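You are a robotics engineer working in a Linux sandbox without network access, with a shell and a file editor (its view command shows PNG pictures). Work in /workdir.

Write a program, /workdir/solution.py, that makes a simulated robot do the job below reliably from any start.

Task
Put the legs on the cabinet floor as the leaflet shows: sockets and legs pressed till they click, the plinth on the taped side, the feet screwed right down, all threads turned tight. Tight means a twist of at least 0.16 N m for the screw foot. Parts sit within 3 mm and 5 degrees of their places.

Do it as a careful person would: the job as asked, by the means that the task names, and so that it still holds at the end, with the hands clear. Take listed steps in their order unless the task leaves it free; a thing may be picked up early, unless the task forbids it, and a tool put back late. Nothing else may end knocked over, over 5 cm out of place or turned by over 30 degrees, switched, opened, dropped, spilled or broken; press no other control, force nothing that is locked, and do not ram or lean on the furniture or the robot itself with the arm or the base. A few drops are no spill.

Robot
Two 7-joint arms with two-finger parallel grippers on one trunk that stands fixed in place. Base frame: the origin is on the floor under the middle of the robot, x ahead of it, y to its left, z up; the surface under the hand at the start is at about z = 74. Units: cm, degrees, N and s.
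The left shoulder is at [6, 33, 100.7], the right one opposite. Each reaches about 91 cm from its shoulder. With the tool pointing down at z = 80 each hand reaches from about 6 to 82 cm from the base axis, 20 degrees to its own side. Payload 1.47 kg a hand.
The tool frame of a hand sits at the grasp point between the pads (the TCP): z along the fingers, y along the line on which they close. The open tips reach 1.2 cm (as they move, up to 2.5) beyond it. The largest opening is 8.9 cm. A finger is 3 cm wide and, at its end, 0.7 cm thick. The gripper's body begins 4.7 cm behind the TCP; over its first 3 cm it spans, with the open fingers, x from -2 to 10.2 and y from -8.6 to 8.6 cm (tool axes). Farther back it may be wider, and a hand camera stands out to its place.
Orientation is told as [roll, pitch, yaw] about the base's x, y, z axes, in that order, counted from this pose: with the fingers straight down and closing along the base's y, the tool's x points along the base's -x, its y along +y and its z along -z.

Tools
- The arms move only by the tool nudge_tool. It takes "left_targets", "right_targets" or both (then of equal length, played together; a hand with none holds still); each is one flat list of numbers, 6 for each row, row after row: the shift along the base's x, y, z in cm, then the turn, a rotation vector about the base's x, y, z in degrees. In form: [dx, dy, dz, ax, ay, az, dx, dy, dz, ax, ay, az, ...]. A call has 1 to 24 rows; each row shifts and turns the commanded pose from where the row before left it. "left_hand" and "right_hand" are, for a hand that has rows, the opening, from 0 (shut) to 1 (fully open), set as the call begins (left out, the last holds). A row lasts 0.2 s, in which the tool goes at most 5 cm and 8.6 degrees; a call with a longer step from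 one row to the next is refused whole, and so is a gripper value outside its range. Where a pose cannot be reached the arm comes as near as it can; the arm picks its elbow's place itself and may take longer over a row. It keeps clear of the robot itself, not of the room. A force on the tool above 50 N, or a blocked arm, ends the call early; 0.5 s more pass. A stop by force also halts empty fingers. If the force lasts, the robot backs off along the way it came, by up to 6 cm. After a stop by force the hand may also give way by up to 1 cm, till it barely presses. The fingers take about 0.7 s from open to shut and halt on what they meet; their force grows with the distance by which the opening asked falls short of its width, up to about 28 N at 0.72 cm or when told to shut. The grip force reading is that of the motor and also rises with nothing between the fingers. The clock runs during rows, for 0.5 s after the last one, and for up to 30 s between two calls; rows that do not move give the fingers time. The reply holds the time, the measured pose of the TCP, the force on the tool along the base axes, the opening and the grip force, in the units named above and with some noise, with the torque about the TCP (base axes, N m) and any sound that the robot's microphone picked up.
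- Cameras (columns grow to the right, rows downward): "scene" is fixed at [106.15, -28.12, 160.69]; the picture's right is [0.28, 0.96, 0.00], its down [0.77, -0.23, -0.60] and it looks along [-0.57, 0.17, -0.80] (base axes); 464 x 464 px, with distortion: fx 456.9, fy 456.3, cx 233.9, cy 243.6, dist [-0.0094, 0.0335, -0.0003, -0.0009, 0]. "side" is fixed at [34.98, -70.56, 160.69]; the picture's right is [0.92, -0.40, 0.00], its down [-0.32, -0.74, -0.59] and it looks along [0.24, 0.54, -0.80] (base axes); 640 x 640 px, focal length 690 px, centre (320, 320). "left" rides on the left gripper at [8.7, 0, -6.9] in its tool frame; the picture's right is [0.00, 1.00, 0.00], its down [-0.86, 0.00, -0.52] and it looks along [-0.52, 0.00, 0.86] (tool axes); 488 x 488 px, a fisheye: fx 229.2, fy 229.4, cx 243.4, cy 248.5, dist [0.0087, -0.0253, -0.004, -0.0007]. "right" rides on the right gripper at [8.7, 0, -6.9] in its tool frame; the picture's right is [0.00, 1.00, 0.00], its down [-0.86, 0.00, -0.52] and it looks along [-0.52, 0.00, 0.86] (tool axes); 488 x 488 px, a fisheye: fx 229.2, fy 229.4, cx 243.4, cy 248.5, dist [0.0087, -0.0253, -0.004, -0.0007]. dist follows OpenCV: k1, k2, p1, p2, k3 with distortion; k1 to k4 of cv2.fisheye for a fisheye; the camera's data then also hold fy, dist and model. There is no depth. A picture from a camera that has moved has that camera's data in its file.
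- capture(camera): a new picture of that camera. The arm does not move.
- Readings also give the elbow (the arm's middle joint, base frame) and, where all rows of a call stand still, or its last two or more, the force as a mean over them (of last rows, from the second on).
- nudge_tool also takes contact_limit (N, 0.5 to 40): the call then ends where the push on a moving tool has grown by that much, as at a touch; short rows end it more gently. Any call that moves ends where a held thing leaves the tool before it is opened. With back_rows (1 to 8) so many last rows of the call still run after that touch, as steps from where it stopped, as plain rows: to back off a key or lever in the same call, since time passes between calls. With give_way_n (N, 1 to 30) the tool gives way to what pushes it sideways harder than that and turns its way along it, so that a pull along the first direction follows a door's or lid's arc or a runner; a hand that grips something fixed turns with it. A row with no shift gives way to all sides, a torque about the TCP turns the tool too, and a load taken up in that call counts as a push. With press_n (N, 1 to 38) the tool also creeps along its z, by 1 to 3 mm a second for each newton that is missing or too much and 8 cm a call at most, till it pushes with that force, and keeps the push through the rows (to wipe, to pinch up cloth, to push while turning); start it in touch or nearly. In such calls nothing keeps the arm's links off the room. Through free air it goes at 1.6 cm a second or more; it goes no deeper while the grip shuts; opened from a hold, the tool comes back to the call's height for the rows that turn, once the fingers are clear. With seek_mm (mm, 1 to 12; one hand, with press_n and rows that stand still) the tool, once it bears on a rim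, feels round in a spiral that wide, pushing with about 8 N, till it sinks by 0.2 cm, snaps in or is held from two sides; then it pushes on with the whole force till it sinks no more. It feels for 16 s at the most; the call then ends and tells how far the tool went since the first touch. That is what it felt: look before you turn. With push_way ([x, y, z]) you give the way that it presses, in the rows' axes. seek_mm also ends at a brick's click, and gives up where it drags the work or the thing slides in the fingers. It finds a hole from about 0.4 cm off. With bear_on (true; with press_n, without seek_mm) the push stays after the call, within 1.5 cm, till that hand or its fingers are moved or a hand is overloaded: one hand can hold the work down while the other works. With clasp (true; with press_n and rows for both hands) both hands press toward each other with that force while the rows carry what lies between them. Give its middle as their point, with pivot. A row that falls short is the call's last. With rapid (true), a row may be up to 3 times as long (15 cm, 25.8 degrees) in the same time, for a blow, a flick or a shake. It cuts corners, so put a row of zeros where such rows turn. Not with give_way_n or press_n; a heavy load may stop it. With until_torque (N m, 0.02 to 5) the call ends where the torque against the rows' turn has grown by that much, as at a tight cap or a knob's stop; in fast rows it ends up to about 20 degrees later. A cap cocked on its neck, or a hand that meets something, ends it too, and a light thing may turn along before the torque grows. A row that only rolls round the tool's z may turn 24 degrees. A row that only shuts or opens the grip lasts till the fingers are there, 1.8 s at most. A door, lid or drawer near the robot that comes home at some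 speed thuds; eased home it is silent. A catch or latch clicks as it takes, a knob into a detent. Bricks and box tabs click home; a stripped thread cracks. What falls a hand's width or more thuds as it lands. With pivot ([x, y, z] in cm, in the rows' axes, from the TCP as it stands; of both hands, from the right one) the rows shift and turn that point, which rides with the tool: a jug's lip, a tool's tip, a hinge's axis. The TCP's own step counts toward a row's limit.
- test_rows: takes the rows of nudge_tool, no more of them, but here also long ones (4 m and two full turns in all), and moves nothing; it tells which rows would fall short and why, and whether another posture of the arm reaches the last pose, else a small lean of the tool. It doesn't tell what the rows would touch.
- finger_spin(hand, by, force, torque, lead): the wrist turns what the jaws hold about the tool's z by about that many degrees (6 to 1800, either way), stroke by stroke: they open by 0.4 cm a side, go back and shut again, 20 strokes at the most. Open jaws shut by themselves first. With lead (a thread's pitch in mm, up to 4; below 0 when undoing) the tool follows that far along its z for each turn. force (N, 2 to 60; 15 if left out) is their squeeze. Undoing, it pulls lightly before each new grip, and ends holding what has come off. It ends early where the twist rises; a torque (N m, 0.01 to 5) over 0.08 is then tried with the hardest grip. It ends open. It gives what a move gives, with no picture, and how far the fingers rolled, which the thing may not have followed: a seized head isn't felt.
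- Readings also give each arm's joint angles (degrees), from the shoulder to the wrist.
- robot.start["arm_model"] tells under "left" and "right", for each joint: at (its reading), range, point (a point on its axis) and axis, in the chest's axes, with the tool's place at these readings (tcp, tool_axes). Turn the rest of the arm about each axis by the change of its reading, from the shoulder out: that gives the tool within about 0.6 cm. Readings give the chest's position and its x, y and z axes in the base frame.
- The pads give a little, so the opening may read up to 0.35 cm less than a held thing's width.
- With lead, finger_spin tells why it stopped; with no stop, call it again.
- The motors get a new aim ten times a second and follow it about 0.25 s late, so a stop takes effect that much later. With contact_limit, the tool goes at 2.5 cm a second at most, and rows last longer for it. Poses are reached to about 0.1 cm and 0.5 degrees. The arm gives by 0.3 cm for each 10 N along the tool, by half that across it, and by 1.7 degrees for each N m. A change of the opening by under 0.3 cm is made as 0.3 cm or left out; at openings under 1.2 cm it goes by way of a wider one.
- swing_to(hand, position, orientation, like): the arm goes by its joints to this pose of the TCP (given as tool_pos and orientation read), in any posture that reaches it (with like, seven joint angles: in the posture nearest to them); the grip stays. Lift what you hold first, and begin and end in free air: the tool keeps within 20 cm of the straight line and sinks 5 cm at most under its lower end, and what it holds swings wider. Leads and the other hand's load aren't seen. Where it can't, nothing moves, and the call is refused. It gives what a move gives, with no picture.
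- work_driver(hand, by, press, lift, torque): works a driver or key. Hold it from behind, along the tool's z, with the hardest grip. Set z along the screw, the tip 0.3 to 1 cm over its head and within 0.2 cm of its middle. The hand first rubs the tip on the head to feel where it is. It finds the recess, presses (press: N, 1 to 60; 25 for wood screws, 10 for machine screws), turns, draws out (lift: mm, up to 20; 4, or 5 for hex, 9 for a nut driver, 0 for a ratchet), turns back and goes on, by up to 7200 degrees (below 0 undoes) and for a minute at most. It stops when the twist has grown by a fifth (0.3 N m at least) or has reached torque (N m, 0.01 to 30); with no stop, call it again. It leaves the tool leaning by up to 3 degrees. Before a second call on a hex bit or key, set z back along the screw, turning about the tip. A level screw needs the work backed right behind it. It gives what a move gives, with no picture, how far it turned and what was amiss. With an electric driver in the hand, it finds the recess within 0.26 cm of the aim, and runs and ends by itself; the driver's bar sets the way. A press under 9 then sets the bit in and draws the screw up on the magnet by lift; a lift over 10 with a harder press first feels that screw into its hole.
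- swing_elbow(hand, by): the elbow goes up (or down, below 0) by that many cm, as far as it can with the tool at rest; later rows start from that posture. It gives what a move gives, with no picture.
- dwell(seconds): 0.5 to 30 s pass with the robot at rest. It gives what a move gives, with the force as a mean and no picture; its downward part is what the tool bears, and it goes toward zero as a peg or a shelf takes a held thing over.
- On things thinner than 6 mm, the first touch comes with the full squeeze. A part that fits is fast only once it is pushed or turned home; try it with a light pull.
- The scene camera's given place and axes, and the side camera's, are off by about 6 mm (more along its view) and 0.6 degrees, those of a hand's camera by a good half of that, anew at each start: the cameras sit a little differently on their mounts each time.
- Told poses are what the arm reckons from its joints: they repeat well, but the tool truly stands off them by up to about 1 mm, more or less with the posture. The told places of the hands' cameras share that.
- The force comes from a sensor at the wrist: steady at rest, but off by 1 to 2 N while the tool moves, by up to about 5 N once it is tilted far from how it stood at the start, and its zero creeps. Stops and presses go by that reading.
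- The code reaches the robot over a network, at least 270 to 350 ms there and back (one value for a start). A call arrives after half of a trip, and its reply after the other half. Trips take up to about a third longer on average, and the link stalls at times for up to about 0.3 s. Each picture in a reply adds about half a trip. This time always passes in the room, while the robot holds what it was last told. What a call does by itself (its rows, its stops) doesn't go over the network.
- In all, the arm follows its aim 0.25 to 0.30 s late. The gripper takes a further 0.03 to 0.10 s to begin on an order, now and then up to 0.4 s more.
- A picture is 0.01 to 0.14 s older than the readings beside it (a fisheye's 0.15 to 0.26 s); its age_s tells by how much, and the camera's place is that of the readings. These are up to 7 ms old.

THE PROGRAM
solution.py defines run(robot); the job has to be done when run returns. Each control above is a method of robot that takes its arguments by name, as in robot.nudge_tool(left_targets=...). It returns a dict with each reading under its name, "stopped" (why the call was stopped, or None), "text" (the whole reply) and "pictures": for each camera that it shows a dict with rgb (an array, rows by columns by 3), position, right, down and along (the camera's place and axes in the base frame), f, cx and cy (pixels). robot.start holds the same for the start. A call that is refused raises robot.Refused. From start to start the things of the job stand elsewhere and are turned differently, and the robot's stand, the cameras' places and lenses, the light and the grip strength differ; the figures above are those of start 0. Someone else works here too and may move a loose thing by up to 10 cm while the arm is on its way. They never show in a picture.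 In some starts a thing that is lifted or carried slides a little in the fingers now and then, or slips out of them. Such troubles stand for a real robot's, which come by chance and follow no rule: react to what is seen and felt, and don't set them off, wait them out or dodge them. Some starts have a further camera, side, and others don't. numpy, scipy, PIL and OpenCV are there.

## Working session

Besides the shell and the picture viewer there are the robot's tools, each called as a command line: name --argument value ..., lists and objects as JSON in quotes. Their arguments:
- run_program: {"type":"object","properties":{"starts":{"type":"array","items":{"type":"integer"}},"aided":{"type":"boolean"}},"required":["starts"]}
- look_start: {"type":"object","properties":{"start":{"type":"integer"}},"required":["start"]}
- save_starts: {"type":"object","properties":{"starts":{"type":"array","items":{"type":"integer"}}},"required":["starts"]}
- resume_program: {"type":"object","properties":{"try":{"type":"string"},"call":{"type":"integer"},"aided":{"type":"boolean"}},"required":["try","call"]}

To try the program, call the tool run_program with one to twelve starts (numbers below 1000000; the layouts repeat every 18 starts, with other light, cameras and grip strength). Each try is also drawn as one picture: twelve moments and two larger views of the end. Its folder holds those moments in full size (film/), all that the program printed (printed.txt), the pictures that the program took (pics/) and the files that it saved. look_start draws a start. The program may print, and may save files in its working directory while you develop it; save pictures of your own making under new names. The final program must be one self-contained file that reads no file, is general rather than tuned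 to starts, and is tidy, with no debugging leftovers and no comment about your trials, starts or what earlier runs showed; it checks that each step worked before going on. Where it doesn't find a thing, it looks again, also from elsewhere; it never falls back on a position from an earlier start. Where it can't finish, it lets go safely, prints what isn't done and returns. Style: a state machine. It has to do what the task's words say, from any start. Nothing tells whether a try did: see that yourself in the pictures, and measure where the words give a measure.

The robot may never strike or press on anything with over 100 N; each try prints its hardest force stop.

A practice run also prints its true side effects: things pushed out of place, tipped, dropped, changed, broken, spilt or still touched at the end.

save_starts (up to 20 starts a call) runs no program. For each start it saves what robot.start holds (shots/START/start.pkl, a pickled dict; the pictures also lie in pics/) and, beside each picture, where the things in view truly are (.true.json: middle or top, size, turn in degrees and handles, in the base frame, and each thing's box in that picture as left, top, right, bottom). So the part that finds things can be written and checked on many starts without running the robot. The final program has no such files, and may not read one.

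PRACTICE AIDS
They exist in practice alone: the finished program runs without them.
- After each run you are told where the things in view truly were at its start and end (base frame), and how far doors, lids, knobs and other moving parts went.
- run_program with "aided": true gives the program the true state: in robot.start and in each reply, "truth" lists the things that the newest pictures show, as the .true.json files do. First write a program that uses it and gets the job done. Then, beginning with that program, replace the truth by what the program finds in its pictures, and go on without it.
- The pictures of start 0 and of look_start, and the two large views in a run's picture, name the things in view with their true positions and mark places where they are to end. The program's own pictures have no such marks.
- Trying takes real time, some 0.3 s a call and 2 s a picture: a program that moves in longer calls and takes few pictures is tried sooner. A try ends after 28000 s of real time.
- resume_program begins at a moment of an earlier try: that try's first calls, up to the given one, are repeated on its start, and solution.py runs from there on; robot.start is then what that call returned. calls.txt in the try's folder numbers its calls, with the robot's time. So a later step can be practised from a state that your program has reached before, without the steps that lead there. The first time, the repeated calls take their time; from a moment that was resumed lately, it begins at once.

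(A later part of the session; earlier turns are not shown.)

```bash
cd /workdir; cat dev/src/10_geometry.py dev/src/20_models.py dev/src/30_camera.py
```

```text
"""Puts the legs on a cabinet floor: sockets, legs, plinth and screw feet.

Lengths are in cm and angles in radians, except where they go to or come from
the robot.  A pose is a 4 x 4 matrix in the base frame.
"""
import itertools
import math
from dataclasses import dataclass
from functools import cached_property, lru_cache

import cv2
import numpy as np
from scipy import ndimage
from scipy.optimize import linear_sum_assignment
from scipy.spatial.transform import Rotation

# --------------------------------------------------------------------------
# Geometry
# --------------------------------------------------------------------------

X, Y, Z = np.eye(3)
DEG = math.pi / 180


def pose_of(place=(0, 0, 0), axes=None):
    pose = np.eye(4)
    pose[:3, 3] = place
    if axes is not None:
        pose[:3, :3] = axes
    return pose


def turn(vector):
    return Rotation.from_rotvec(vector).as_matrix()


def turn_between(start, end):
    """The rotation vector, in base axes, that takes one pose's axes to another's."""
    return Rotation.from_matrix(end[:3, :3] @ start[:3, :3].T).as_rotvec()


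def flat_pose(x, y, z, yaw):
    return pose_of((x, y, z), turn(Z * yaw))


def yaw_of(pose):
    return math.atan2(pose[1, 0], pose[0, 0])


def wrap(angle, period=2 * math.pi):
    return (angle + period / 2) % period - period / 2


def unit(vector):
    return vector / (np.linalg.norm(vector, axis=-1, keepdims=True) + 1e-12)


def inverse(pose):
    return pose_of(-pose[:3, :3].T @ pose[:3, 3], pose[:3, :3].T)


def carry(pose, points):
    return np.asarray(points, float) @ pose[:3, :3].T + pose[:3, 3]


def shifted(pose, shift):
    return pose_of(pose[:3, 3] + shift, pose[:3, :3])


def turned(pose, vector, about):
    """The pose turned by a rotation vector about a point."""
    return pose_of(about, turn(vector)) @ pose_of(-np.asarray(about, float)) @ pose


def tilt_of(axis):
    """The shortest rotation vector that takes the vertical to this axis."""
    normal = np.cross(Z, axis)
    if np.linalg.norm(normal) < 1e-9:
        normal = X
    return unit(normal) * math.acos(np.clip(axis[2], -1, 1))


def gap(a, b):
    """The horizontal distance between two poses."""
    return float(np.linalg.norm(a[:2, 3] - b[:2, 3]))


def ring(count):
    angles = (np.arange(count) + 0.5) * 2 * math.pi / count
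    return np.stack([np.cos(angles), np.sin(angles), 0 * angles], axis=1)


class Shape:
    """A box, or the upright cylinder inscribed in it, at a pose."""

    def __init__(self, low, high, is_round=False, pose=None):
        self.low, self.high = np.array(low, float), np.array(high, float)
        self.middle, self.half = (self.low + self.high) / 2, (self.high - self.low) / 2
        self.is_round = is_round
        self.pose = np.eye(4) if pose is None else pose
        self.into = inverse(self.pose)
        self.centre, self.radius = carry(self.pose, self.middle), math.hypot(*self.half)

    def at(self, pose):
        return Shape(self.low, self.high, self.is_round, pose @ self.pose)

    def grown(self, margin):
        return Shape(self.low - margin, self.high + margin, self.is_round, self.pose)

    def distance(self, points):
        """Signed distance of points from the surface."""
        local = np.abs(carry(self.into, points) - self.middle)
        if self.is_round:
            radial = np.hypot(local[..., 0], local[..., 1]) - self.half[0]
            out = np.stack([radial, local[..., 2] - self.half[2]], axis=-1)
        else:
            out = local - self.half
        return np.linalg.norm(np.maximum(out, 0), axis=-1) + np.minimum(out.max(axis=-1), 0)

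    def blocks(self, eye, points, reach=1.0):
        """Whether the rays from the eye meet the shape within reach times the way to the points."""
        start = carry(self.into, eye) - self.middle
        way = (points - eye) @ self.into[:3, :3].T
        way = np.where(np.abs(way) < 1e-9, 1e-9, way)
        one, other = (-self.half - start) / way, (self.half - start) / way
        enter = np.minimum(one, other).max(axis=-1)
        leave = np.maximum(one, other).min(axis=-1)
        if self.is_round:
            square = (way[..., :2] ** 2).sum(axis=-1)
            nearest = -(way[..., :2] @ start[:2]) / square
            spread = nearest ** 2 - (start[:2] @ start[:2] - self.half[0] ** 2) / square
            root = np.sqrt(np.maximum(spread, 0))
            enter, leave = np.maximum(enter, nearest - root), np.minimum(leave, nearest + root)
        return (enter < leave) & (leave > 0) & (enter < reach)


def cylinder(radius, bottom, top, x=0.0, y=0.0):
    return Shape((x - radius, y - radius, bottom), (x + radius, y + radius, top), True)


def blocked(shapes, eye, points, reach=1.0):
    """Whether the rays from the eye meet any of the shapes within reach times the way to the points."""
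    hidden = np.zeros(points.shape[:-1], bool)
    for shape in shapes:
        hidden |= shape.blocks(eye, points, reach)
    return hidden


def near_sight(shapes, eye, target, radius):
    """Those of the shapes that may hide something within the radius of the target."""
    way = target - eye
    centres = np.array([shape.centre for shape in shapes]).reshape(-1, 3) - eye
    misses = np.linalg.norm(centres - np.clip(centres @ way / (way @ way), 0, 1)[:, None] * way, axis=1)
    return [shape for shape, miss in zip(shapes, misses) if miss < shape.radius + radius]


def skin(shapes, step):
    """Points on the surfaces of the shapes, about a step apart."""
    found = []
    for shape in shapes:
        lines = [np.linspace(-half, half, max(2, math.ceil(2 * half / step) + 1)) for half in shape.half]
        grid = np.stack(np.meshgrid(*lines, indexing="ij"), axis=-1).reshape(-1, 3)
        grid = grid[(np.abs(grid) > shape.half - 1e-6).any(axis=1)]
        if shape.is_round:
            squeeze = np.abs(grid[:, :2]).max(axis=1) / (np.hypot(grid[:, 0], grid[:, 1]) + 1e-9)
            grid[:, :2] *= squeeze[:, None]
        found.append(carry(shape.pose, grid + shape.middle))
    return np.concatenate(found)


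def clearance(shapes, points, enough=3.0):
    """The least distance to the shapes, up to enough, over the last axis of points."""
    listed = points.reshape(-1, 3)
    least = np.full(len(listed), enough)
    for shape in shapes:
        spread = np.abs(shape.pose[:3, :3]) @ shape.half + enough
        near = np.flatnonzero(listed[:, 2] < shape.centre[2] + spread[2])
        near = near[(np.abs(listed[near] - shape.centre) < spread).all(axis=1)]
        least[near] = np.minimum(least[near], shape.distance(listed[near]))
    return least.reshape(points.shape[:-1]).min(axis=-1)


def carry_all(poses, points):
    return np.einsum("nij,kj->nki", poses[:, :3, :3], points) + poses[:, None, :3, 3]
# --------------------------------------------------------------------------
# What the things and the gripper look like
# --------------------------------------------------------------------------

TABLE_TOP = 74.0
PANEL_TOP = TABLE_TOP + 1.8
BOARD_TOP = TABLE_TOP + 2.4


@dataclass(eq=False)
class Edge:
    """Points of a border.  The look is a colour channel and 1 if that is higher outside, else -1."""
    points: np.ndarray
    along: np.ndarray
    outward: np.ndarray
    look: tuple

    def facing(self, eye):
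        """The part of an edge drawn on a face whose face is turned toward the eye."""
        return self.only((np.cross(self.outward, self.along) * unit(eye - self.points)).sum(axis=1) > 0.45)

    def only(self, keep):
        return Edge(self.points[keep], self.along[keep], self.outward[keep], self.look)


DARK, DIM, GREY = ("glow", 1), ("light", 1), ("warmth", 1)
PALE, HOLE, ORANGE = ("pale", -1), ("pale", 1), ("orange", -1)


def circle_edge(middle, radius, look, count=16):
    return Edge(ring(count) * radius + middle, np.cross(Z, ring(count)), ring(count), look)


def groove_edges(radius, height, look, count=20):
    rim = ring(count)
    return [Edge(rim * radius + Z * (height + 0.08 * side), np.cross(Z, rim) * -side, np.tile(Z * side, (count, 1)), look)
            for side in (1, -1)]


def rectangle_edge(middle, length, width, look, step=1.5):
    rows = []
    for out, half, span in ((X, length / 2, width), (Y, width / 2, length), (-X, length / 2, width), (-Y, width / 2, length)):
        along, count = np.cross(Z, out), max(2, round(span / step))
        rows += [(middle + out * half + along * span * ((index + 0.5) / count - 0.5), along, out)
                 for index in range(count)]
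    return Edge(*map(np.array, zip(*rows)), look)


@dataclass(eq=False)
class Kind:
    """A sort of thing: its solids, the look of their outlines and the edges on its upper faces."""
    name: str
    shapes: list
    looks: list
    edges: list


@dataclass(eq=False)
class Thing:
    kind: Kind
    pose: np.ndarray

    @property
    def shapes(self):
        return [shape.at(self.pose) for shape in self.kind.shapes]

    @property
    def middle(self):
        return carry(self.pose, self.kind.shapes[0].centre)


def shapes_of(things):
    return [shape for thing in things for shape in thing.shapes]


# The panel's frame lies on its top, with the tape toward -y.  The first two sites are the taped ones.
SITES = [(-9.5, -7.5), (9.5, -7.5), (-9.5, 8.5), (9.5, 8.5)]
PEG_SPACING = 1.6
TAPE_MIDDLE, TAPE_SIZE = (0.0, -11.2), (12.3, 3.3)
HOLES = [(x + side * PEG_SPACING, y) for x, y in SITES for side in (1, -1)]
PANEL = Kind(
    "panel", [Shape((-14, -13.5, -1.8), (14, 13.5, 0))], [],
    [rectangle_edge((0, 0, 0), 28, 27, PALE)] + [circle_edge((x, y, 0), 0.52, HOLE, 10) for x, y in HOLES])

# The round parts stand on their origin, with z up as they are fitted.
SOCKET_HEIGHT, LEG_HEIGHT, FOOT_HEIGHT = 2.8, 7.8, 3.2
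LEG_RADIUS, GROOVE_HEIGHT = 1.45, 2.75
THREAD_PITCH, THREAD_LENGTH = 0.2, 1.2
PEG_LENGTH, RIB_CREST = 1.1, ((2.1, 0, 1.0), (2.5, 0, 0.5))
SOCKET = Kind(
    "socket",
    [cylinder(1.96, 0, SOCKET_HEIGHT - 0.18), cylinder(2.88, 0, 0.35), cylinder(1.82, 0, SOCKET_HEIGHT),
     cylinder(0.48, -PEG_LENGTH, 0, PEG_SPACING), cylinder(0.48, -PEG_LENGTH, 0, -PEG_SPACING)],
    [DARK] * 5, [circle_edge((0, 0, SOCKET_HEIGHT - 0.15), 1.47, DIM)])
LEG = Kind(
    "leg", [cylinder(1.43, 0.22, LEG_HEIGHT - 0.22), cylinder(1.25, 0, LEG_HEIGHT)],
    [GREY] * 2, [circle_edge((0, 0, LEG_HEIGHT), 0.9, DIM)] + groove_edges(1.43, GROOVE_HEIGHT, DIM))
FOOT = Kind(
    "foot", [cylinder(2.36, 2.0, FOOT_HEIGHT - 0.18), cylinder(0.8, 0, 2.0), cylinder(2.2, 2.0, FOOT_HEIGHT)],
    [DARK] * 3, [])

# The plinth stands on its origin, with x along it and the rings toward +y.
PLINTH_HEIGHT, RING_OFFSET, RING_BOTTOM, RING_TOP = 6.8, 4.45, 4.0, 5.0
PLINTH = Kind(
    "plinth",
    [Shape((-14, -0.8, 0), (14, 0.8, PLINTH_HEIGHT))]
    + [cylinder(1.92, RING_BOTTOM, RING_TOP, x, RING_OFFSET) for x, _ in SITES[:2]]
    + [Shape((x - 0.8, 0.8, RING_BOTTOM), (x + 0.8, RING_OFFSET - 1.7, RING_TOP)) for x, _ in SITES[:2]],
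    [PALE, ORANGE, ORANGE], [])

# Where each kind of part belongs on the panel.
SEAT_HEIGHTS = {SOCKET: 0.0, LEG: 0.4, FOOT: 6.55}
SEATS = {kind: [pose_of((x, y, height)) for x, y in SITES] for kind, height in SEAT_HEIGHTS.items()}
SEATS[PLINTH] = [pose_of((0, SITES[0][1] - RING_OFFSET, 0))]

# A board's frame lies on its top, with x along the rows of slots in which the parts come.
BOARD = Kind("board", [Shape((-15, -10.5, -2.4), (15, 10.5, 0))], [], [])
SLOT_DEPTHS = {SOCKET: 0.0, LEG: 1.0, FOOT: 1.7, PLINTH: 0.0}
SLOT_ROW = (-11.1, -3.7, 3.7, 11.1)
BOARD_SLOTS = ([(SOCKET, x, 4.8) for x in SLOT_ROW] + [(LEG, x, -6.0) for x in SLOT_ROW],
               [(FOOT, x, 6.2) for x in SLOT_ROW] + [(PLINTH, 0, -6.45)])

# The leaflet's frame lies at the middle of its lower edge, with x pointing behind it.
LEAFLET_LENGTH, LEAFLET_SLOPE = 29.7, 63 * DEG
LEAFLET = Kind(
    "leaflet",
    [Shape((0, -21, -0.4), (LEAFLET_LENGTH, 21, 0), pose=pose_of(axes=turn(-Y * LEAFLET_SLOPE))),
     Shape((0, -21, 0), (19.3, 21, 0.4))], [PALE, PALE], [])

TABLE = Shape((0, -200, 0), (200, 200, TABLE_TOP))

DOWNWARD = np.diag([-1.0, 1.0, -1.0])
WIDEST = 8.88
CAMERA = pose_of((8.7, 0, -6.9), np.array([[0, 1, 0], [-0.856, 0, -0.517], [-0.517, 0, 0.856]]).T)


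def tip_length(width):
    """How far the fingertips reach beyond the TCP."""
    return float(np.interp(width, (0, 1.5, 3.0, 4.0, 5.3, 7.1, 8.9), (2.42, 2.48, 2.48, 2.4, 2.2, 1.83, 1.22)))


def finger_shapes(width):
    tip, inner = tip_length(width), width / 2
    bands = ((inner, inner + 0.75, tip - 1.6, tip), (inner, inner + 1.3, tip - 4.0, tip - 1.6),
             (inner * 0.6, inner + 2.6, tip - 5.4, tip - 3.4), (0, inner + 4.2, -7.7, tip - 5.4))
    return [Shape((-1.5, min(side * near, side * far), back), (1.5, max(side * near, side * far), front))
            for near, far, back, front in bands for side in (1, -1)]


PALM = [Shape((-2.0, -5.6, -7.7), (2.0, 5.6, -4.7)), Shape((-3.0, -6.4, -11), (3.0, 6.4, -7.7))]
WRIST = [Shape((-3.9, -6.4, -15), (3.9, 6.4, -11)), cylinder(5.2, -30, -15),
         Shape((-8.5, -2.5, -19), (-3.5, 2.5, -12)), Shape((3.9, -1, -15), (9, 1, -10)),
         Shape((-1.9, -1.9, -3.6), (1.9, 1.9, 0), pose=CAMERA)]


@lru_cache(maxsize=None)
def finger_points(width):
    return skin(finger_shapes(width)[:4], 0.8)


@lru_cache(maxsize=None)
def body_points(width):
    return np.concatenate([skin(finger_shapes(width)[4:] + PALM, 1.9), skin(WRIST, 2.8)])
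# --------------------------------------------------------------------------
# Pictures, and fitting a thing's edges to them
# --------------------------------------------------------------------------

WOOD = np.array([1.22, 1.0, 0.77])
CHANNELS = {"light": (0.33, 0.34, 0.33), "warm": (1, 0, -1), "glow": (1.32, 0, -0.79),
            "pale": (-1.2, 0, 1.9), "orange": (1.6, -1.95, 0)}


def ramp(values, low, high):
    return np.clip((values - low) / (high - low), 0, 1)


def flat_grid(xs, ys, z):
    xs, ys = np.meshgrid(xs, ys, indexing="ij")
    return np.stack([xs, ys, np.full_like(xs, z)], axis=-1)


class Camera:
    """What has been learnt about a hand's camera: its true place on its mount and its colour cast."""

    def __init__(self):
        self.mount = np.eye(4)
        self.gains = None


class View:
    """A hand camera's picture, with its colours scaled so that the table reads as WOOD."""

    def __init__(self, picture, camera, screens):
        self.picture, self.camera = picture, camera
        self.told = pose_of(picture["position"], np.array([picture[name] for name in ("right", "down", "along")]).T)
        self.focus = np.array([picture["f"], picture.get("fy", picture["f"])])
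        self.centre = np.array([picture["cx"], picture["cy"]])
        self.rgb = cv2.GaussianBlur(picture["rgb"].astype(np.float32), (0, 0), 0.7)
        self.is_open = self.shows_none_of([shape.grown(0.15) for shape in screens])
        self.balance()
        self.channels = {name: self.rgb @ np.float32(mix) for name, mix in CHANNELS.items()}
        self.warmth = self.channels["warmth"] = self.channels["warm"] / (self.channels["light"] + 0.1)

    @property
    def pose(self):
        return self.told @ self.camera.mount

    @property
    def eye(self):
        return self.pose[:3, 3]

    def spread(self, angle):
        """How far from the picture's centre a ray at this angle lands, in focal lengths."""
        bends = self.picture.get("dist", (0, 0))
        if self.picture.get("model") == "fisheye":
            return angle * np.polyval(np.r_[bends[::-1], 1], angle ** 2)
        slope = np.tan(angle)
        return slope * (1 + bends[0] * slope ** 2 + bends[1] * slope ** 4)

    def project(self, points):
        local = carry(inverse(self.pose), points)
        radius = np.hypot(local[..., 0], local[..., 1]) + 1e-9
        spread = self.spread(np.minimum(np.arctan2(radius, local[..., 2]), 1.3))
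        return self.centre + self.focus * local[..., :2] * (spread / radius)[..., None]

    def shows_none_of(self, shapes):
        """A mask of the pixels within the lens's circle whose rays miss all these shapes."""
        height, width = self.rgb.shape[:2]
        slopes = (flat_grid(np.arange(1.0, width, 3), np.arange(1.0, height, 3), 0)[..., :2] - self.centre) / self.focus
        spread = np.linalg.norm(slopes, axis=-1, keepdims=True)
        angles = np.linspace(0, 1.3, 131)
        angle = np.interp(spread, self.spread(angles), angles)
        rays = carry(self.pose, np.concatenate([unit(slopes) * np.sin(angle), np.cos(angle)], axis=-1))
        mask = (spread[..., 0] * self.focus[0] < 0.48 * width) & ~blocked(shapes, self.eye, rays, np.inf)
        mask = np.kron(mask.T, np.ones((3, 3), bool))
        mask = np.pad(mask, (0, 3))[:height, :width]
        mask[[0, -1]] = mask[:, [0, -1]] = False
        return mask

    def balance(self):
        camera = self.camera
        pixels = self.project(flat_grid(np.arange(42.0, 90), np.arange(-60.0, 45), TABLE_TOP))
        colours = self.pick(self.rgb, pixels[self.pick(self.is_open, pixels)]) + 1
        if camera.gains is None:
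            warmth = np.log(colours[:, 0] / colours[:, 2])
            camera.gains = WOOD / np.median(colours[warmth > np.percentile(warmth, 45)], axis=0)
        colours = colours * camera.gains
        is_wood = np.abs(np.log(colours[:, 0] / colours[:, 2] * WOOD[2] / WOOD[0])) < 0.12
        if is_wood.sum() > 100:
            camera.gains = camera.gains / np.median(colours[is_wood, 1])
        self.rgb *= np.float32(camera.gains)

    @staticmethod
    def pick(image, pixels):
        columns, rows = np.moveaxis(pixels.round().astype(int), -1, 0)
        return image[rows.clip(0, image.shape[0] - 1), columns.clip(0, image.shape[1] - 1)]

    def read(self, name, pixels):
        return ndimage.map_coordinates(self.channels[name], [pixels[..., 1], pixels[..., 0]], order=1, mode="nearest")

    def steps(self, look, lines):
        """The steps of colour along lines that cross an edge outward.

        Grey plastic is a little bluer than the white panel, and may be lighter or darker than it.
        """
        values = self.read(look[0], lines) * look[1]
        steps = values[:, 4:] - values[:, :-4]
        if look is GREY:
            light = np.log(self.read("light", lines) + 0.2)
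            on_wood = values[:, len(values[0]) // 2:].max(axis=1, keepdims=True) > 0.22
            return np.where(on_wood, steps, 1.5 * steps + 0.3 * np.abs(light[:, 4:] - light[:, :-4]))
        return steps

    def sees(self, points, shapes=()):
        return self.pick(self.is_open, self.project(points)) & ~blocked(shapes, self.eye, points, 0.99)

    def greyness(self, panel):
        """How much each pixel looks like the grey and black plastic of the small parts."""
        light = self.channels["light"]
        on_panel = self.is_open & ~self.shows_none_of([panel.shapes[0].grown(0.3)])
        white = np.median(light[on_panel]) if on_panel.sum() > 200 else 1.5
        is_dim = np.where(on_panel, ramp(light / white + 1.5 * np.minimum(self.warmth, 0), 0.75, 0.6),
                          ramp(light, 2.0, 1.6))
        return ramp(self.warmth, 0.26, 0.14) * ramp(self.warmth, -0.5, -0.35) * is_dim

    @cached_property
    def whiteness(self):
        """From 1 on white or taped faces to -1 on wood; 0 where it is too dark to tell."""
        return (2 * ramp(self.warmth, 0.28, 0.14) - 1) * ramp(self.channels["light"], 0.3, 0.6)


def mean_over(views, images, points, masks=None, doubt=0.2):
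    """The mean of the views' images at the points, drawn toward zero where few views show them."""
    total, count = np.zeros(points.shape[:-1]), np.full(points.shape[:-1], doubt)
    for view, image, mask in zip(views, images, masks or [view.is_open for view in views]):
        pixels = view.project(points)
        weight = view.pick(mask, pixels) * (25 / np.maximum(np.linalg.norm(points - view.eye, axis=-1), 25)) ** 2
        total += weight * view.pick(image, pixels)
        count += weight
    return total / count


def creases(shape, eye):
    """Points and directions of the lines on a shape that may form its outline."""
    half = shape.half
    if shape.is_round:
        count = int(np.clip(10 * half[0], 8, 24))
        rim = ring(count)
        points, along = [rim * half[0] + Z * half[2] * side for side in (1, -1)], [np.cross(Z, rim)] * 2
        start = carry(shape.into, eye) - shape.middle
        away, steps = math.hypot(start[0], start[1]), round(half[2] * 3)
        for side in (1, -1) if away > half[0] and steps else ():
            angle = math.atan2(start[1], start[0]) + side * math.acos(half[0] / away)
            heights = ((np.arange(steps) + 0.5) / steps * 2 - 1) * half[2]
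            points.append(turn(Z * angle) @ X * half[0] + heights[:, None] * Z)
            along.append(np.tile(Z, (steps, 1)))
    else:
        points, along = [], []
        for axis, way in enumerate((X, Y, Z)):
            steps = max(1, round(half[axis] * 1.3))
            line = ((np.arange(steps) + 0.5) / steps * 2 - 1)[:, None] * way * half
            for corner in ((0, 1, 1), (0, 1, -1), (0, -1, 1), (0, -1, -1)):
                points.append(line + np.roll(corner, axis) * half)
                along.append(np.tile(way, (steps, 1)))
    return carry(shape.pose, np.concatenate(points) + shape.middle), np.concatenate(along) @ shape.pose[:3, :3].T


def edges_in_view(thing, view, others):
    """The parts of a thing's outline and of the edges on it that the view should show."""
    kind, eye = thing.kind, carry(inverse(thing.pose), view.eye)
    others = near_sight(others, view.eye, thing.middle, kind.shapes[0].radius + 2)
    edges = [edge.facing(eye) for edge in kind.edges]
    for shape, look in zip(kind.shapes, kind.looks):
        points, along = creases(shape, eye)
        outward = unit(np.cross(along, points - eye))
        outward *= np.sign(((points - shape.centre) * outward).sum(axis=1))[:, None]
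        edges.append(Edge(points, along, outward, look).only(
            ~blocked(kind.shapes, eye, points + 0.04 * outward, np.inf)))
    shown = [edge.only(view.sees(carry(thing.pose, edge.points + 0.2 * edge.outward), others)) for edge in edges]
    return [edge for edge in shown if len(edge.points)]


class Match:
    """Where one view shows steps of colour near a thing's edges."""

    def __init__(self, thing, view, edges, reach):
        self.thing, self.view = thing, view
        self.points, along, outward = (
            np.concatenate([getattr(edge, name) for edge in edges]) for name in ("points", "along", "outward"))
        pixels = self.pixels()
        self.normals = unit(view.project(carry(thing.pose, self.points + 0.05 * along)) - pixels)[:, ::-1] * (1, -1)
        beside = view.project(carry(thing.pose, self.points + 0.05 * outward)) - pixels
        self.normals *= np.sign((beside * self.normals).sum(axis=1))[:, None]
        self.scale = view.focus[0] / np.linalg.norm(carry(thing.pose, self.points) - view.eye, axis=1)
        spans = np.clip(reach * self.scale, 2.0, 30)[:, None]
        offsets = np.arange(-math.ceil(spans.max()) - 1.5, math.ceil(spans.max()) + 1.6, 0.5)
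        lines = pixels[:, None] + offsets[:, None] * self.normals[:, None]
        cuts = np.cumsum([len(edge.points) for edge in edges])[:-1]
        steps = np.concatenate([view.steps(edge.look, part) for edge, part in zip(edges, np.split(lines, cuts))])
        before, step, after, offsets = steps[:, :-2], steps[:, 1:-1], steps[:, 2:], offsets[3:-3]
        usable = (step >= before) & (step > after) & (np.abs(offsets) <= spans) & view.pick(view.is_open, lines[:, 3:-3])
        best = (np.arange(len(pixels)), np.argmax(usable * step * (1 - 0.6 * (offsets / spans) ** 2), axis=1))
        shift = (before - after)[best] / np.minimum((before + after - 2 * step)[best], -1e-6)
        self.found = pixels + (offsets[best[1]] + np.clip(shift, -1, 1) / 4)[:, None] * self.normals
        self.weights = usable[best] * ramp(step[best], 0.03, 0.12)

    def pixels(self):
        return self.view.project(carry(self.thing.pose, self.points))

    def misses(self):
        return ((self.pixels() - self.found) * self.normals).sum(axis=1)


def matches_of(things, views, others, reach):
    matches = []
    for thing, view in itertools.product(things, views):
        edges = edges_in_view(thing, view, list(others) + shapes_of(t for t in things if t is not thing))
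        if edges:
            matches.append(Match(thing, view, edges, reach))
    return matches


def agreement(things, views, others=()):
    """The share of the things' edges that the views show where they should be."""
    matches = matches_of(things, views, others, 0.2)
    hits = sum((match.weights * ramp(np.abs(match.misses()) - 0.05 * match.scale, 1.6, 0.6)).sum() for match in matches)
    return hits / max(sum(len(match.points) for match in matches), 16)


def adjust(apply, slack, things, views, others, reach):
    """Finds the values for apply, of about the size of slack, that lay the things' edges on the views' edges."""
    values, free = np.zeros(len(slack)), np.flatnonzero(slack)
    for stage in (reach, reach * 0.6, reach * 0.35, min(reach * 0.2, 0.2), 0.12):
        matches = matches_of(things, views, others, stage)
        if not matches:
            break

        def misses(trial):
            apply(trial)
            return np.concatenate([match.misses() for match in matches])

        weights = np.concatenate([match.weights for match in matches])
        widths = np.maximum(np.concatenate([match.scale for match in matches]) * stage * 0.4, 0.7)
        now = misses(values)
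        slopes = np.stack([(misses(values + slack * (np.arange(len(slack)) == index) * 0.01) - now) / 0.01
                           for index in free], axis=1)
        known, change = values[free] / slack[free], np.zeros(len(free))
        for _ in range(5):
            trust = weights / (1 + ((now + slopes @ change) / widths) ** 2) / (2 * widths) ** 2
            change = -np.linalg.solve(slopes.T @ (slopes * trust[:, None]) + np.eye(len(free)),
                                      slopes.T @ (trust * now) + known)
        values[free] += change * slack[free]
        apply(values)


def moved(pose, values, about, axes=np.eye(3)):
    return shifted(turned(pose, axes @ values[3:6], about), axes @ values[:3])


def fit(things, views, others, slack, reach=1.0, axes=np.eye(3)):
    """Moves the things as one onto their edges in the views, along and about the axes.  Gives the agreement."""
    starts, middle = [thing.pose for thing in things], things[0].middle

    def apply(values):
        motion = moved(np.eye(4), values, middle, axes)
        for thing, start in zip(things, starts):
            thing.pose = motion @ start

    adjust(apply, np.array(slack, float), things, views, others, reach)
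    return agreement(things, views, others)


def calibrate(cameras, panel, views, others):
    """Finds how the cameras truly sit on their mounts, from views of the panel from all round."""
    start, middle = panel.pose, panel.middle

    def apply(values):
        panel.pose = moved(start, values, middle)
        for camera, own in zip(cameras, values[6:].reshape(-1, 6)):
            camera.mount = pose_of(own[:3], turn(own[3:]))

    slack = np.array([2, 2, 0.02, 0, 0, 0.1] + ([0.4] * 3 + [0.5 * DEG] * 3) * len(cameras))
    adjust(apply, slack, [panel], views, others, 1.2)
```

```bash
cd /workdir; cat dev/src/40_finding.py
```

```text
# --------------------------------------------------------------------------
# Finding the things
# --------------------------------------------------------------------------

CELL = 0.5
AREA_X, AREA_Y = np.arange(26, 112, CELL), np.arange(-80, 70, CELL)
ON_SURFACE = (1.5, 1.5, 0, 0, 0, 0.2)


def peaks(scores, floor, spacing):
    """The indices of a map's local maxima, best first."""
    found = np.argwhere((scores == ndimage.maximum_filter(scores, round(2 * spacing / CELL) + 1)) & (scores > floor))
    kept = []
    for index in sorted(map(tuple, found), key=lambda index: -scores[index]):
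        if all(math.dist(index, other) * CELL > spacing for other in kept):
            kept.append(index)
    return kept


def panel_places(views, floor):
    """For each white square of the panel's size with wood round it, the four poses that the panel may have there."""
    white = mean_over(views, [view.whiteness for view in views], flat_grid(AREA_X, AREA_Y, PANEL_TOP))
    offsets = flat_grid(*[np.arange(-23, 23.1, CELL)] * 2, 0)
    yaws, scores = np.arange(0, 90, 4) * DEG, []
    for yaw in yaws:
        outside = np.abs(offsets @ turn(Z * yaw)).max(axis=-1) - 13.75
        inner, outer = np.abs(outside + 1.5) < 1.25, np.abs(outside - 1.5) < 1.25
        kernel = inner / inner.sum() - outer / outer.sum() + 0.5 * (outside < 0) / (outside < 0).sum()
        scores.append(cv2.filter2D(white, -1, kernel, borderType=cv2.BORDER_CONSTANT))
    return [[flat_pose(AREA_X[i], AREA_Y[j], PANEL_TOP, yaws[np.argmax(np.array(scores)[:, i, j])] + quarter * 90 * DEG)
             for quarter in range(4)] for i, j in peaks(np.max(scores, axis=0), floor, 6)[:3]]


def find_panel(views):
    """The panel, turned as its blue tape tells."""
    tape = flat_grid(np.linspace(-0.45, 0.45, 15) * TAPE_SIZE[0], np.linspace(-0.4, 0.4, 7) * TAPE_SIZE[1], 0)
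    blues, found = [ramp(view.warmth, -0.3, -0.5) for view in views], []
    for poses in panel_places(views, 0.9):
        blue = [mean_over(views, blues, carry(pose, tape + (*TAPE_MIDDLE, 0))).mean() for pose in poses]
        if max(blue) > 0.06:
            panel = Thing(PANEL, poses[np.argmax(blue)])
            found.append((fit([panel], views, [], ON_SURFACE, 1.2), panel))
    return best_of(found, 0.45)


def masks_of(views, shapes):
    return [view.is_open & view.shows_none_of([shape.grown(0.3) for shape in shapes]) for view in views]


def find_leaflet(views, panel):
    """The leaflet: a pale sheet whose lower edge ends on both sides, with wood before it."""
    white = mean_over(views, [view.whiteness for view in views], flat_grid(AREA_X, AREA_Y, TABLE_TOP),
                      masks_of(views, panel.shapes))
    offsets = flat_grid(*[np.arange(-27, 27.1, CELL)] * 2, 0)
    yaws, scores = np.arange(-60, 61, 3) * DEG, []
    for yaw in yaws:
        behind, aside = np.moveaxis(offsets @ turn(Z * yaw), -1, 0)[:2]
        sheet, before = [(np.abs(behind - middle) < 1.5) & (np.abs(aside) < 20) for middle in (2, -2)]
        ends = (np.abs(behind - 1) < 1) & (np.abs(np.abs(aside) - 24) < 2)
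        kernel = sheet / sheet.sum() - 0.5 * before / before.sum() - 0.5 * ends / ends.sum()
        scores.append(cv2.filter2D(white, -1, kernel, borderType=cv2.BORDER_CONSTANT))
    found = []
    for i, j in peaks(np.max(scores, axis=0), 0.9, 8)[:3]:
        yaw = yaws[np.argmax([score[i, j] for score in scores])]
        leaflet = Thing(LEAFLET, flat_pose(AREA_X[i], AREA_Y[j], TABLE_TOP, yaw))
        found.append((fit([leaflet], views, panel.shapes, ON_SURFACE, 2.0), leaflet))
    return best_of(found, 0.2)


def best_of(found, floor):
    score, thing = max(found, key=lambda entry: entry[0], default=(0, None))
    return thing if score > floor else None


def find_plinth(views, others):
    """The standing plinth, by its two orange rings."""
    oranges = [ramp(view.warmth, 0.65, 0.85) for view in views]
    orange = mean_over(views, oranges, flat_grid(AREA_X, AREA_Y, BOARD_TOP + RING_BOTTOM))
    radius = np.linalg.norm(flat_grid(*[np.arange(-3, 3.1, CELL)] * 2, 0), axis=-1)
    kernel = (np.abs(radius - 1.75) < 0.4) * 1.0
    scores = cv2.filter2D(orange, -1, kernel / kernel.sum())
    rings = [np.array((AREA_X[i], AREA_Y[j])) for i, j in peaks(scores, 0.1, 5)[:4]]
    found = []
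    for one, other in itertools.permutations(rings, 2):
        if abs(math.dist(one, other) - math.dist(*SITES[:2])) < 2.5:
            between = flat_pose(*(one + other) / 2, BOARD_TOP, math.atan2(*(other - one)[::-1]))
            plinth = Thing(PLINTH, between @ pose_of(-Y * RING_OFFSET))
            found.append((fit([plinth], views, others, (1.5, 1.5, 0.7, 0, 0, 0.2), 1.5), plinth))
    return best_of(found, 0.45)


@dataclass(eq=False)
class Rest:
    """A way for a part to rest on a level surface at the origin, with the yaws that look different."""
    kind: Kind
    pose: np.ndarray
    yaws: np.ndarray
    in_slot: bool = False

    @cached_property
    def probes(self):
        """For each yaw, points within the part and points in the air round it."""
        shapes = Thing(self.kind, self.pose).shapes
        inner = skin([shape.grown(-min(0.35, shape.half.min())) for shape in shapes[:2]], 1.1)
        outer = skin([shape.grown(1.1) for shape in shapes[:2]], 1.4)
        outer = outer[(clearance(shapes, outer[:, None]) > 0.9) & (outer[:, 2] > 0.4)]
        turns = np.array([flat_pose(0, 0, 0, yaw) for yaw in self.yaws])
        return carry_all(turns, inner[inner[:, 2] > 0]), carry_all(turns, outer)


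def resting(kind, tilt, turns=1, roll=0):
    part = Thing(kind, pose_of(axes=turn(Y * tilt * DEG) @ turn(Z * roll * DEG)))
    lowest = skin(part.shapes, 0.3)[:, 2].min()
    return Rest(kind, shifted(part.pose, -np.r_[part.middle[:2], lowest]), np.arange(turns) * 15 * DEG)


STOP_RESTS = {SOCKET: [resting(SOCKET, 24, 24, 90)], LEG: [resting(LEG, 0), resting(LEG, 90, 12)],
              FOOT: [resting(FOOT, 50, 24)], PLINTH: [resting(PLINTH, 0, 24)]}
RESTS = ([Rest(kind, pose_of(-Z * SLOT_DEPTHS[kind]), np.zeros(1), True) for kind in (SOCKET, LEG, FOOT)]
         + [resting(SOCKET, 0), resting(SOCKET, 110, 24), resting(SOCKET, 180), resting(FOOT, 0), resting(FOOT, 180)]
         + STOP_RESTS[SOCKET] + STOP_RESTS[LEG] + STOP_RESTS[FOOT])


def nearest_views(views, point, count):
    seeing = [view for view in views if view.sees(point[None])[0]]
    return sorted(seeing, key=lambda view: math.dist(view.eye, point))[:count]


def guesses_at(spot, grey_at, floors, kinds):
    """Parts at rest near a spot, rated by how well they fill the space that is grey in all views."""
    across, heights = np.arange(-7.5, 7.6, CELL), np.arange(TABLE_TOP, TABLE_TOP + 12.5, CELL)
    cells = np.stack([flat_grid(spot[0] + across, spot[1] + across, z) for z in heights], axis=2)
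    solid = grey_at(cells) ** 3
    shifts = flat_grid(*[np.arange(-2, 2.1, CELL)] * 2, 0).reshape(-1, 3)

    def filled(points, floor):
        index = ((points[:, None] + shifts[:, None] + (*spot, floor) - cells[0, 0, 0]) / CELL).round().astype(int)
        return solid[tuple(np.moveaxis(index.clip(0, np.array(solid.shape) - 1), -1, 0))].mean(axis=-1)

    guesses = []
    for rest, floor in itertools.product(RESTS, floors):
        if rest.kind in kinds and (floor == BOARD_TOP or not rest.in_slot):
            scores = filled(rest.probes[0], floor) - filled(rest.probes[1], floor) + 0.1 * rest.in_slot
            yaw, shift = np.unravel_index(np.argmax(scores), scores.shape)
            pose = flat_pose(*(shifts[shift] + (*spot, floor)), rest.yaws[yaw]) @ rest.pose
            guesses.append((scores.max(), Thing(rest.kind, pose), floor))
    return sorted(guesses, key=lambda guess: -guess[0])


def groove_darkness(leg, views, others):
    """How much darker the leg is where its groove should be than beside that."""
    darker = []
    for view in views:
        rim = ring(24) * LEG_RADIUS
        facing = (rim * unit(carry(inverse(leg.pose), view.eye) - Z * GROOVE_HEIGHT)).sum(axis=1) > 0.5 * LEG_RADIUS
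        bands = carry(leg.pose, rim[facing] + (GROOVE_HEIGHT + np.arange(-0.8, 0.81, 0.1))[:, None, None] * Z)
        shown = view.sees(bands[8], others)
        if shown.sum() > 2:
            light = view.read("light", view.project(bands[:, shown])).mean(axis=1)
            darker.append(1 - light[5:12].min() / np.median(light))
    return np.mean(darker) if darker else 0.0


def settle_ends(leg, views, others):
    """Turns a lying leg's pose end for end if the groove is at the other end."""
    other = Thing(LEG, turned(leg.pose, leg.pose[:3, 1] * math.pi, leg.middle))
    if groove_darkness(other, views, others) > groove_darkness(leg, views, others):
        leg.pose = other.pose


def settle_pegs(socket, views, before):
    """Turns a socket that stands on its pegs by its ribs, starting from the turn of the nearest socket known before."""
    known = min((part for part in before if part.kind is SOCKET), default=socket,
                key=lambda part: math.dist(part.middle, socket.middle))
    socket.pose = flat_pose(*socket.pose[:3, 3], yaw_of(known.pose))
    align_by_ribs(socket, views, 44)


def fit_resting(part, views, others, reach):
    is_tilted = abs(part.pose[2, 2]) < 0.99
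    return fit([part], views, others, (1.5, 1.5, 0, 0, 0, 0.3 * is_tilted), reach)


def align_by_ribs(socket, views, span):
    """Turns a socket about its axis, by span degrees at most, to where its ribs show as bright streaks."""
    turns = np.array([flat_pose(0, 0, 0, angle * DEG) for angle in range(360)])
    points = carry(socket.pose, carry_all(turns, np.linspace(*RIB_CREST, 6)))
    streaks = np.zeros(360)
    for view in views:
        light = np.log(view.read("light", view.project(points)) + 0.1)
        ridge = light - np.maximum(np.roll(light, 7, axis=0), np.roll(light, -7, axis=0))
        streaks += np.maximum((ridge * ~blocked(socket.shapes[:1], view.eye, points, 0.99)).mean(axis=1), 0)
    streaks = ndimage.gaussian_filter1d(streaks.reshape(4, 90).sum(axis=0), 1.5, mode="wrap")[45 - span:46 + span]
    if streaks.max() > 0.1:
        socket.pose = socket.pose @ flat_pose(0, 0, 0, (np.argmax(streaks) - span) * DEG)


def fit_in_hand(part, tool, view, others, has_touched):
    """Fits a held part to the view.  It may have slid down; a touch may have pushed it up or swivelled it."""
    steady, loose = (0.12, 0.12, 0.1, 0, 0.005, 0), (0.4, 0.12, 0.4, 0, 0.15, 0)
    trials = [(0, steady, 0.3, 0)] + [(drop, steady, 0.3, 0.12) for drop in (0.45, 0.85, 1.25)]
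    trials += [(drop, loose, 1.0, 0.1) for drop in ((0,) if part.kind is PLINTH else (0, -0.7))] * has_touched
    found = []
    for drop, slack, reach, doubt in trials:
        trial = Thing(part.kind, shifted(part.pose, -Z * drop))
        found.append((fit([trial], [view], others, slack, reach, tool[:3, :3]) - doubt, trial))
    part.pose = best_of(found, -1).pose
    if part.kind is SOCKET:
        align_by_ribs(part, [view], 12)


def find_parts(views, panel, known, kinds):
    """The loose sockets, legs and feet that the views show, apart from the known things."""
    masks = masks_of(views, shapes_of(thing for thing in known if thing.kind not in (PANEL, BOARD)))
    greys = [view.greyness(panel) for view in views]

    def grey_at(points):
        return mean_over(views, greys, points, masks, 0.05)

    layers = [flat_grid(AREA_X, AREA_Y, TABLE_TOP + height) for height in (1.4, 3.2, 5.0)]
    grey = np.max([ndimage.gaussian_filter(grey_at(layer), 1.5) for layer in layers], axis=0)
    wood = mean_over(views, [ramp(view.whiteness, 0, -0.5) for view in views], layers[0], masks)
    off_panel = panel.shapes[0].distance(flat_grid(AREA_X, AREA_Y, PANEL_TOP))
    on_table = (ndimage.uniform_filter(wood, 25) > 0.3) | (off_panel < 1)
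    parts = []
    for i, j in peaks(ndimage.gaussian_filter(grey, 1) * on_table, 0.55, 2.0)[:40]:
        if clearance(shapes_of(parts), np.array([layer[i, j] for layer in layers])) < 1:
            continue
        floors = [PANEL_TOP] * int(off_panel[i, j] < 1) + [TABLE_TOP, BOARD_TOP] * int(off_panel[i, j] > 0.01)
        guesses = guesses_at((AREA_X[i], AREA_Y[j]), grey_at, floors, kinds)
        near, found = nearest_views(views, layers[1][i, j], 6), []
        for kind in kinds:
            for filling, part, floor in [guess for guess in guesses if guess[1].kind is kind][:3]:
                if filling > max(0.35, guesses[0][0] - 0.25):
                    ground = Shape((0, -200, 0), (200, 200, floor))
                    found.append((fit_resting(part, near, shapes_of(known + parts) + [ground], 0.7) + filling, part))
        part = best_of(found, 0.95)
        if part and clearance(shapes_of(parts), part.middle[None]) > 0.8:
            parts.append(part)
    for part in parts:
        if part.kind is LEG and abs(part.pose[2, 2]) < 0.5:
            others = shapes_of(thing for thing in known + parts if thing is not part)
            settle_ends(part, nearest_views(views, part.middle, 6), others)
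    return parts


def is_in_slot(part):
    return part.pose[2, 2] > 0.99 and abs(part.pose[2, 3] + SLOT_DEPTHS[part.kind] - BOARD_TOP) < 0.3


def find_board(slots, parts, before):
    """The board's pose that puts most of these parts into slots and, of such, lies nearest to its pose before."""
    pairs = [(np.array((x, y, 0.0)), np.r_[part.pose[:2, 3], BOARD_TOP])
             for kind, x, y in slots for part in parts if part.kind is kind and is_in_slot(part)]
    if not pairs:
        return before
    own, seen = map(np.array, zip(*pairs))

    def laid(chosen):
        spokes, rays = own[chosen] - own[chosen].mean(axis=0), seen[chosen] - seen[chosen].mean(axis=0)
        yaw = math.atan2(np.cross(spokes, rays)[:, 2].sum(), (spokes * rays).sum())
        axes = before.pose[:3, :3] if before and len(spokes) == 1 else turn(Z * yaw)
        return pose_of(seen[chosen].mean(axis=0) - axes @ own[chosen].mean(axis=0), axes)

    found = []
    for chosen in itertools.combinations_with_replacement(range(len(pairs)), 2):
        fitting = np.linalg.norm(carry(laid(sorted(set(chosen))), own) - seen, axis=1) < 0.7
        if fitting[list(chosen)].all():
            pose = laid(fitting)
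            shift = gap(pose, before.pose) + 10 * np.linalg.norm(turn_between(pose, before.pose)) if before else 0
            found.append((fitting.sum() - shift / 100, Thing(BOARD, pose)))
    return best_of(found, 0.5)
```

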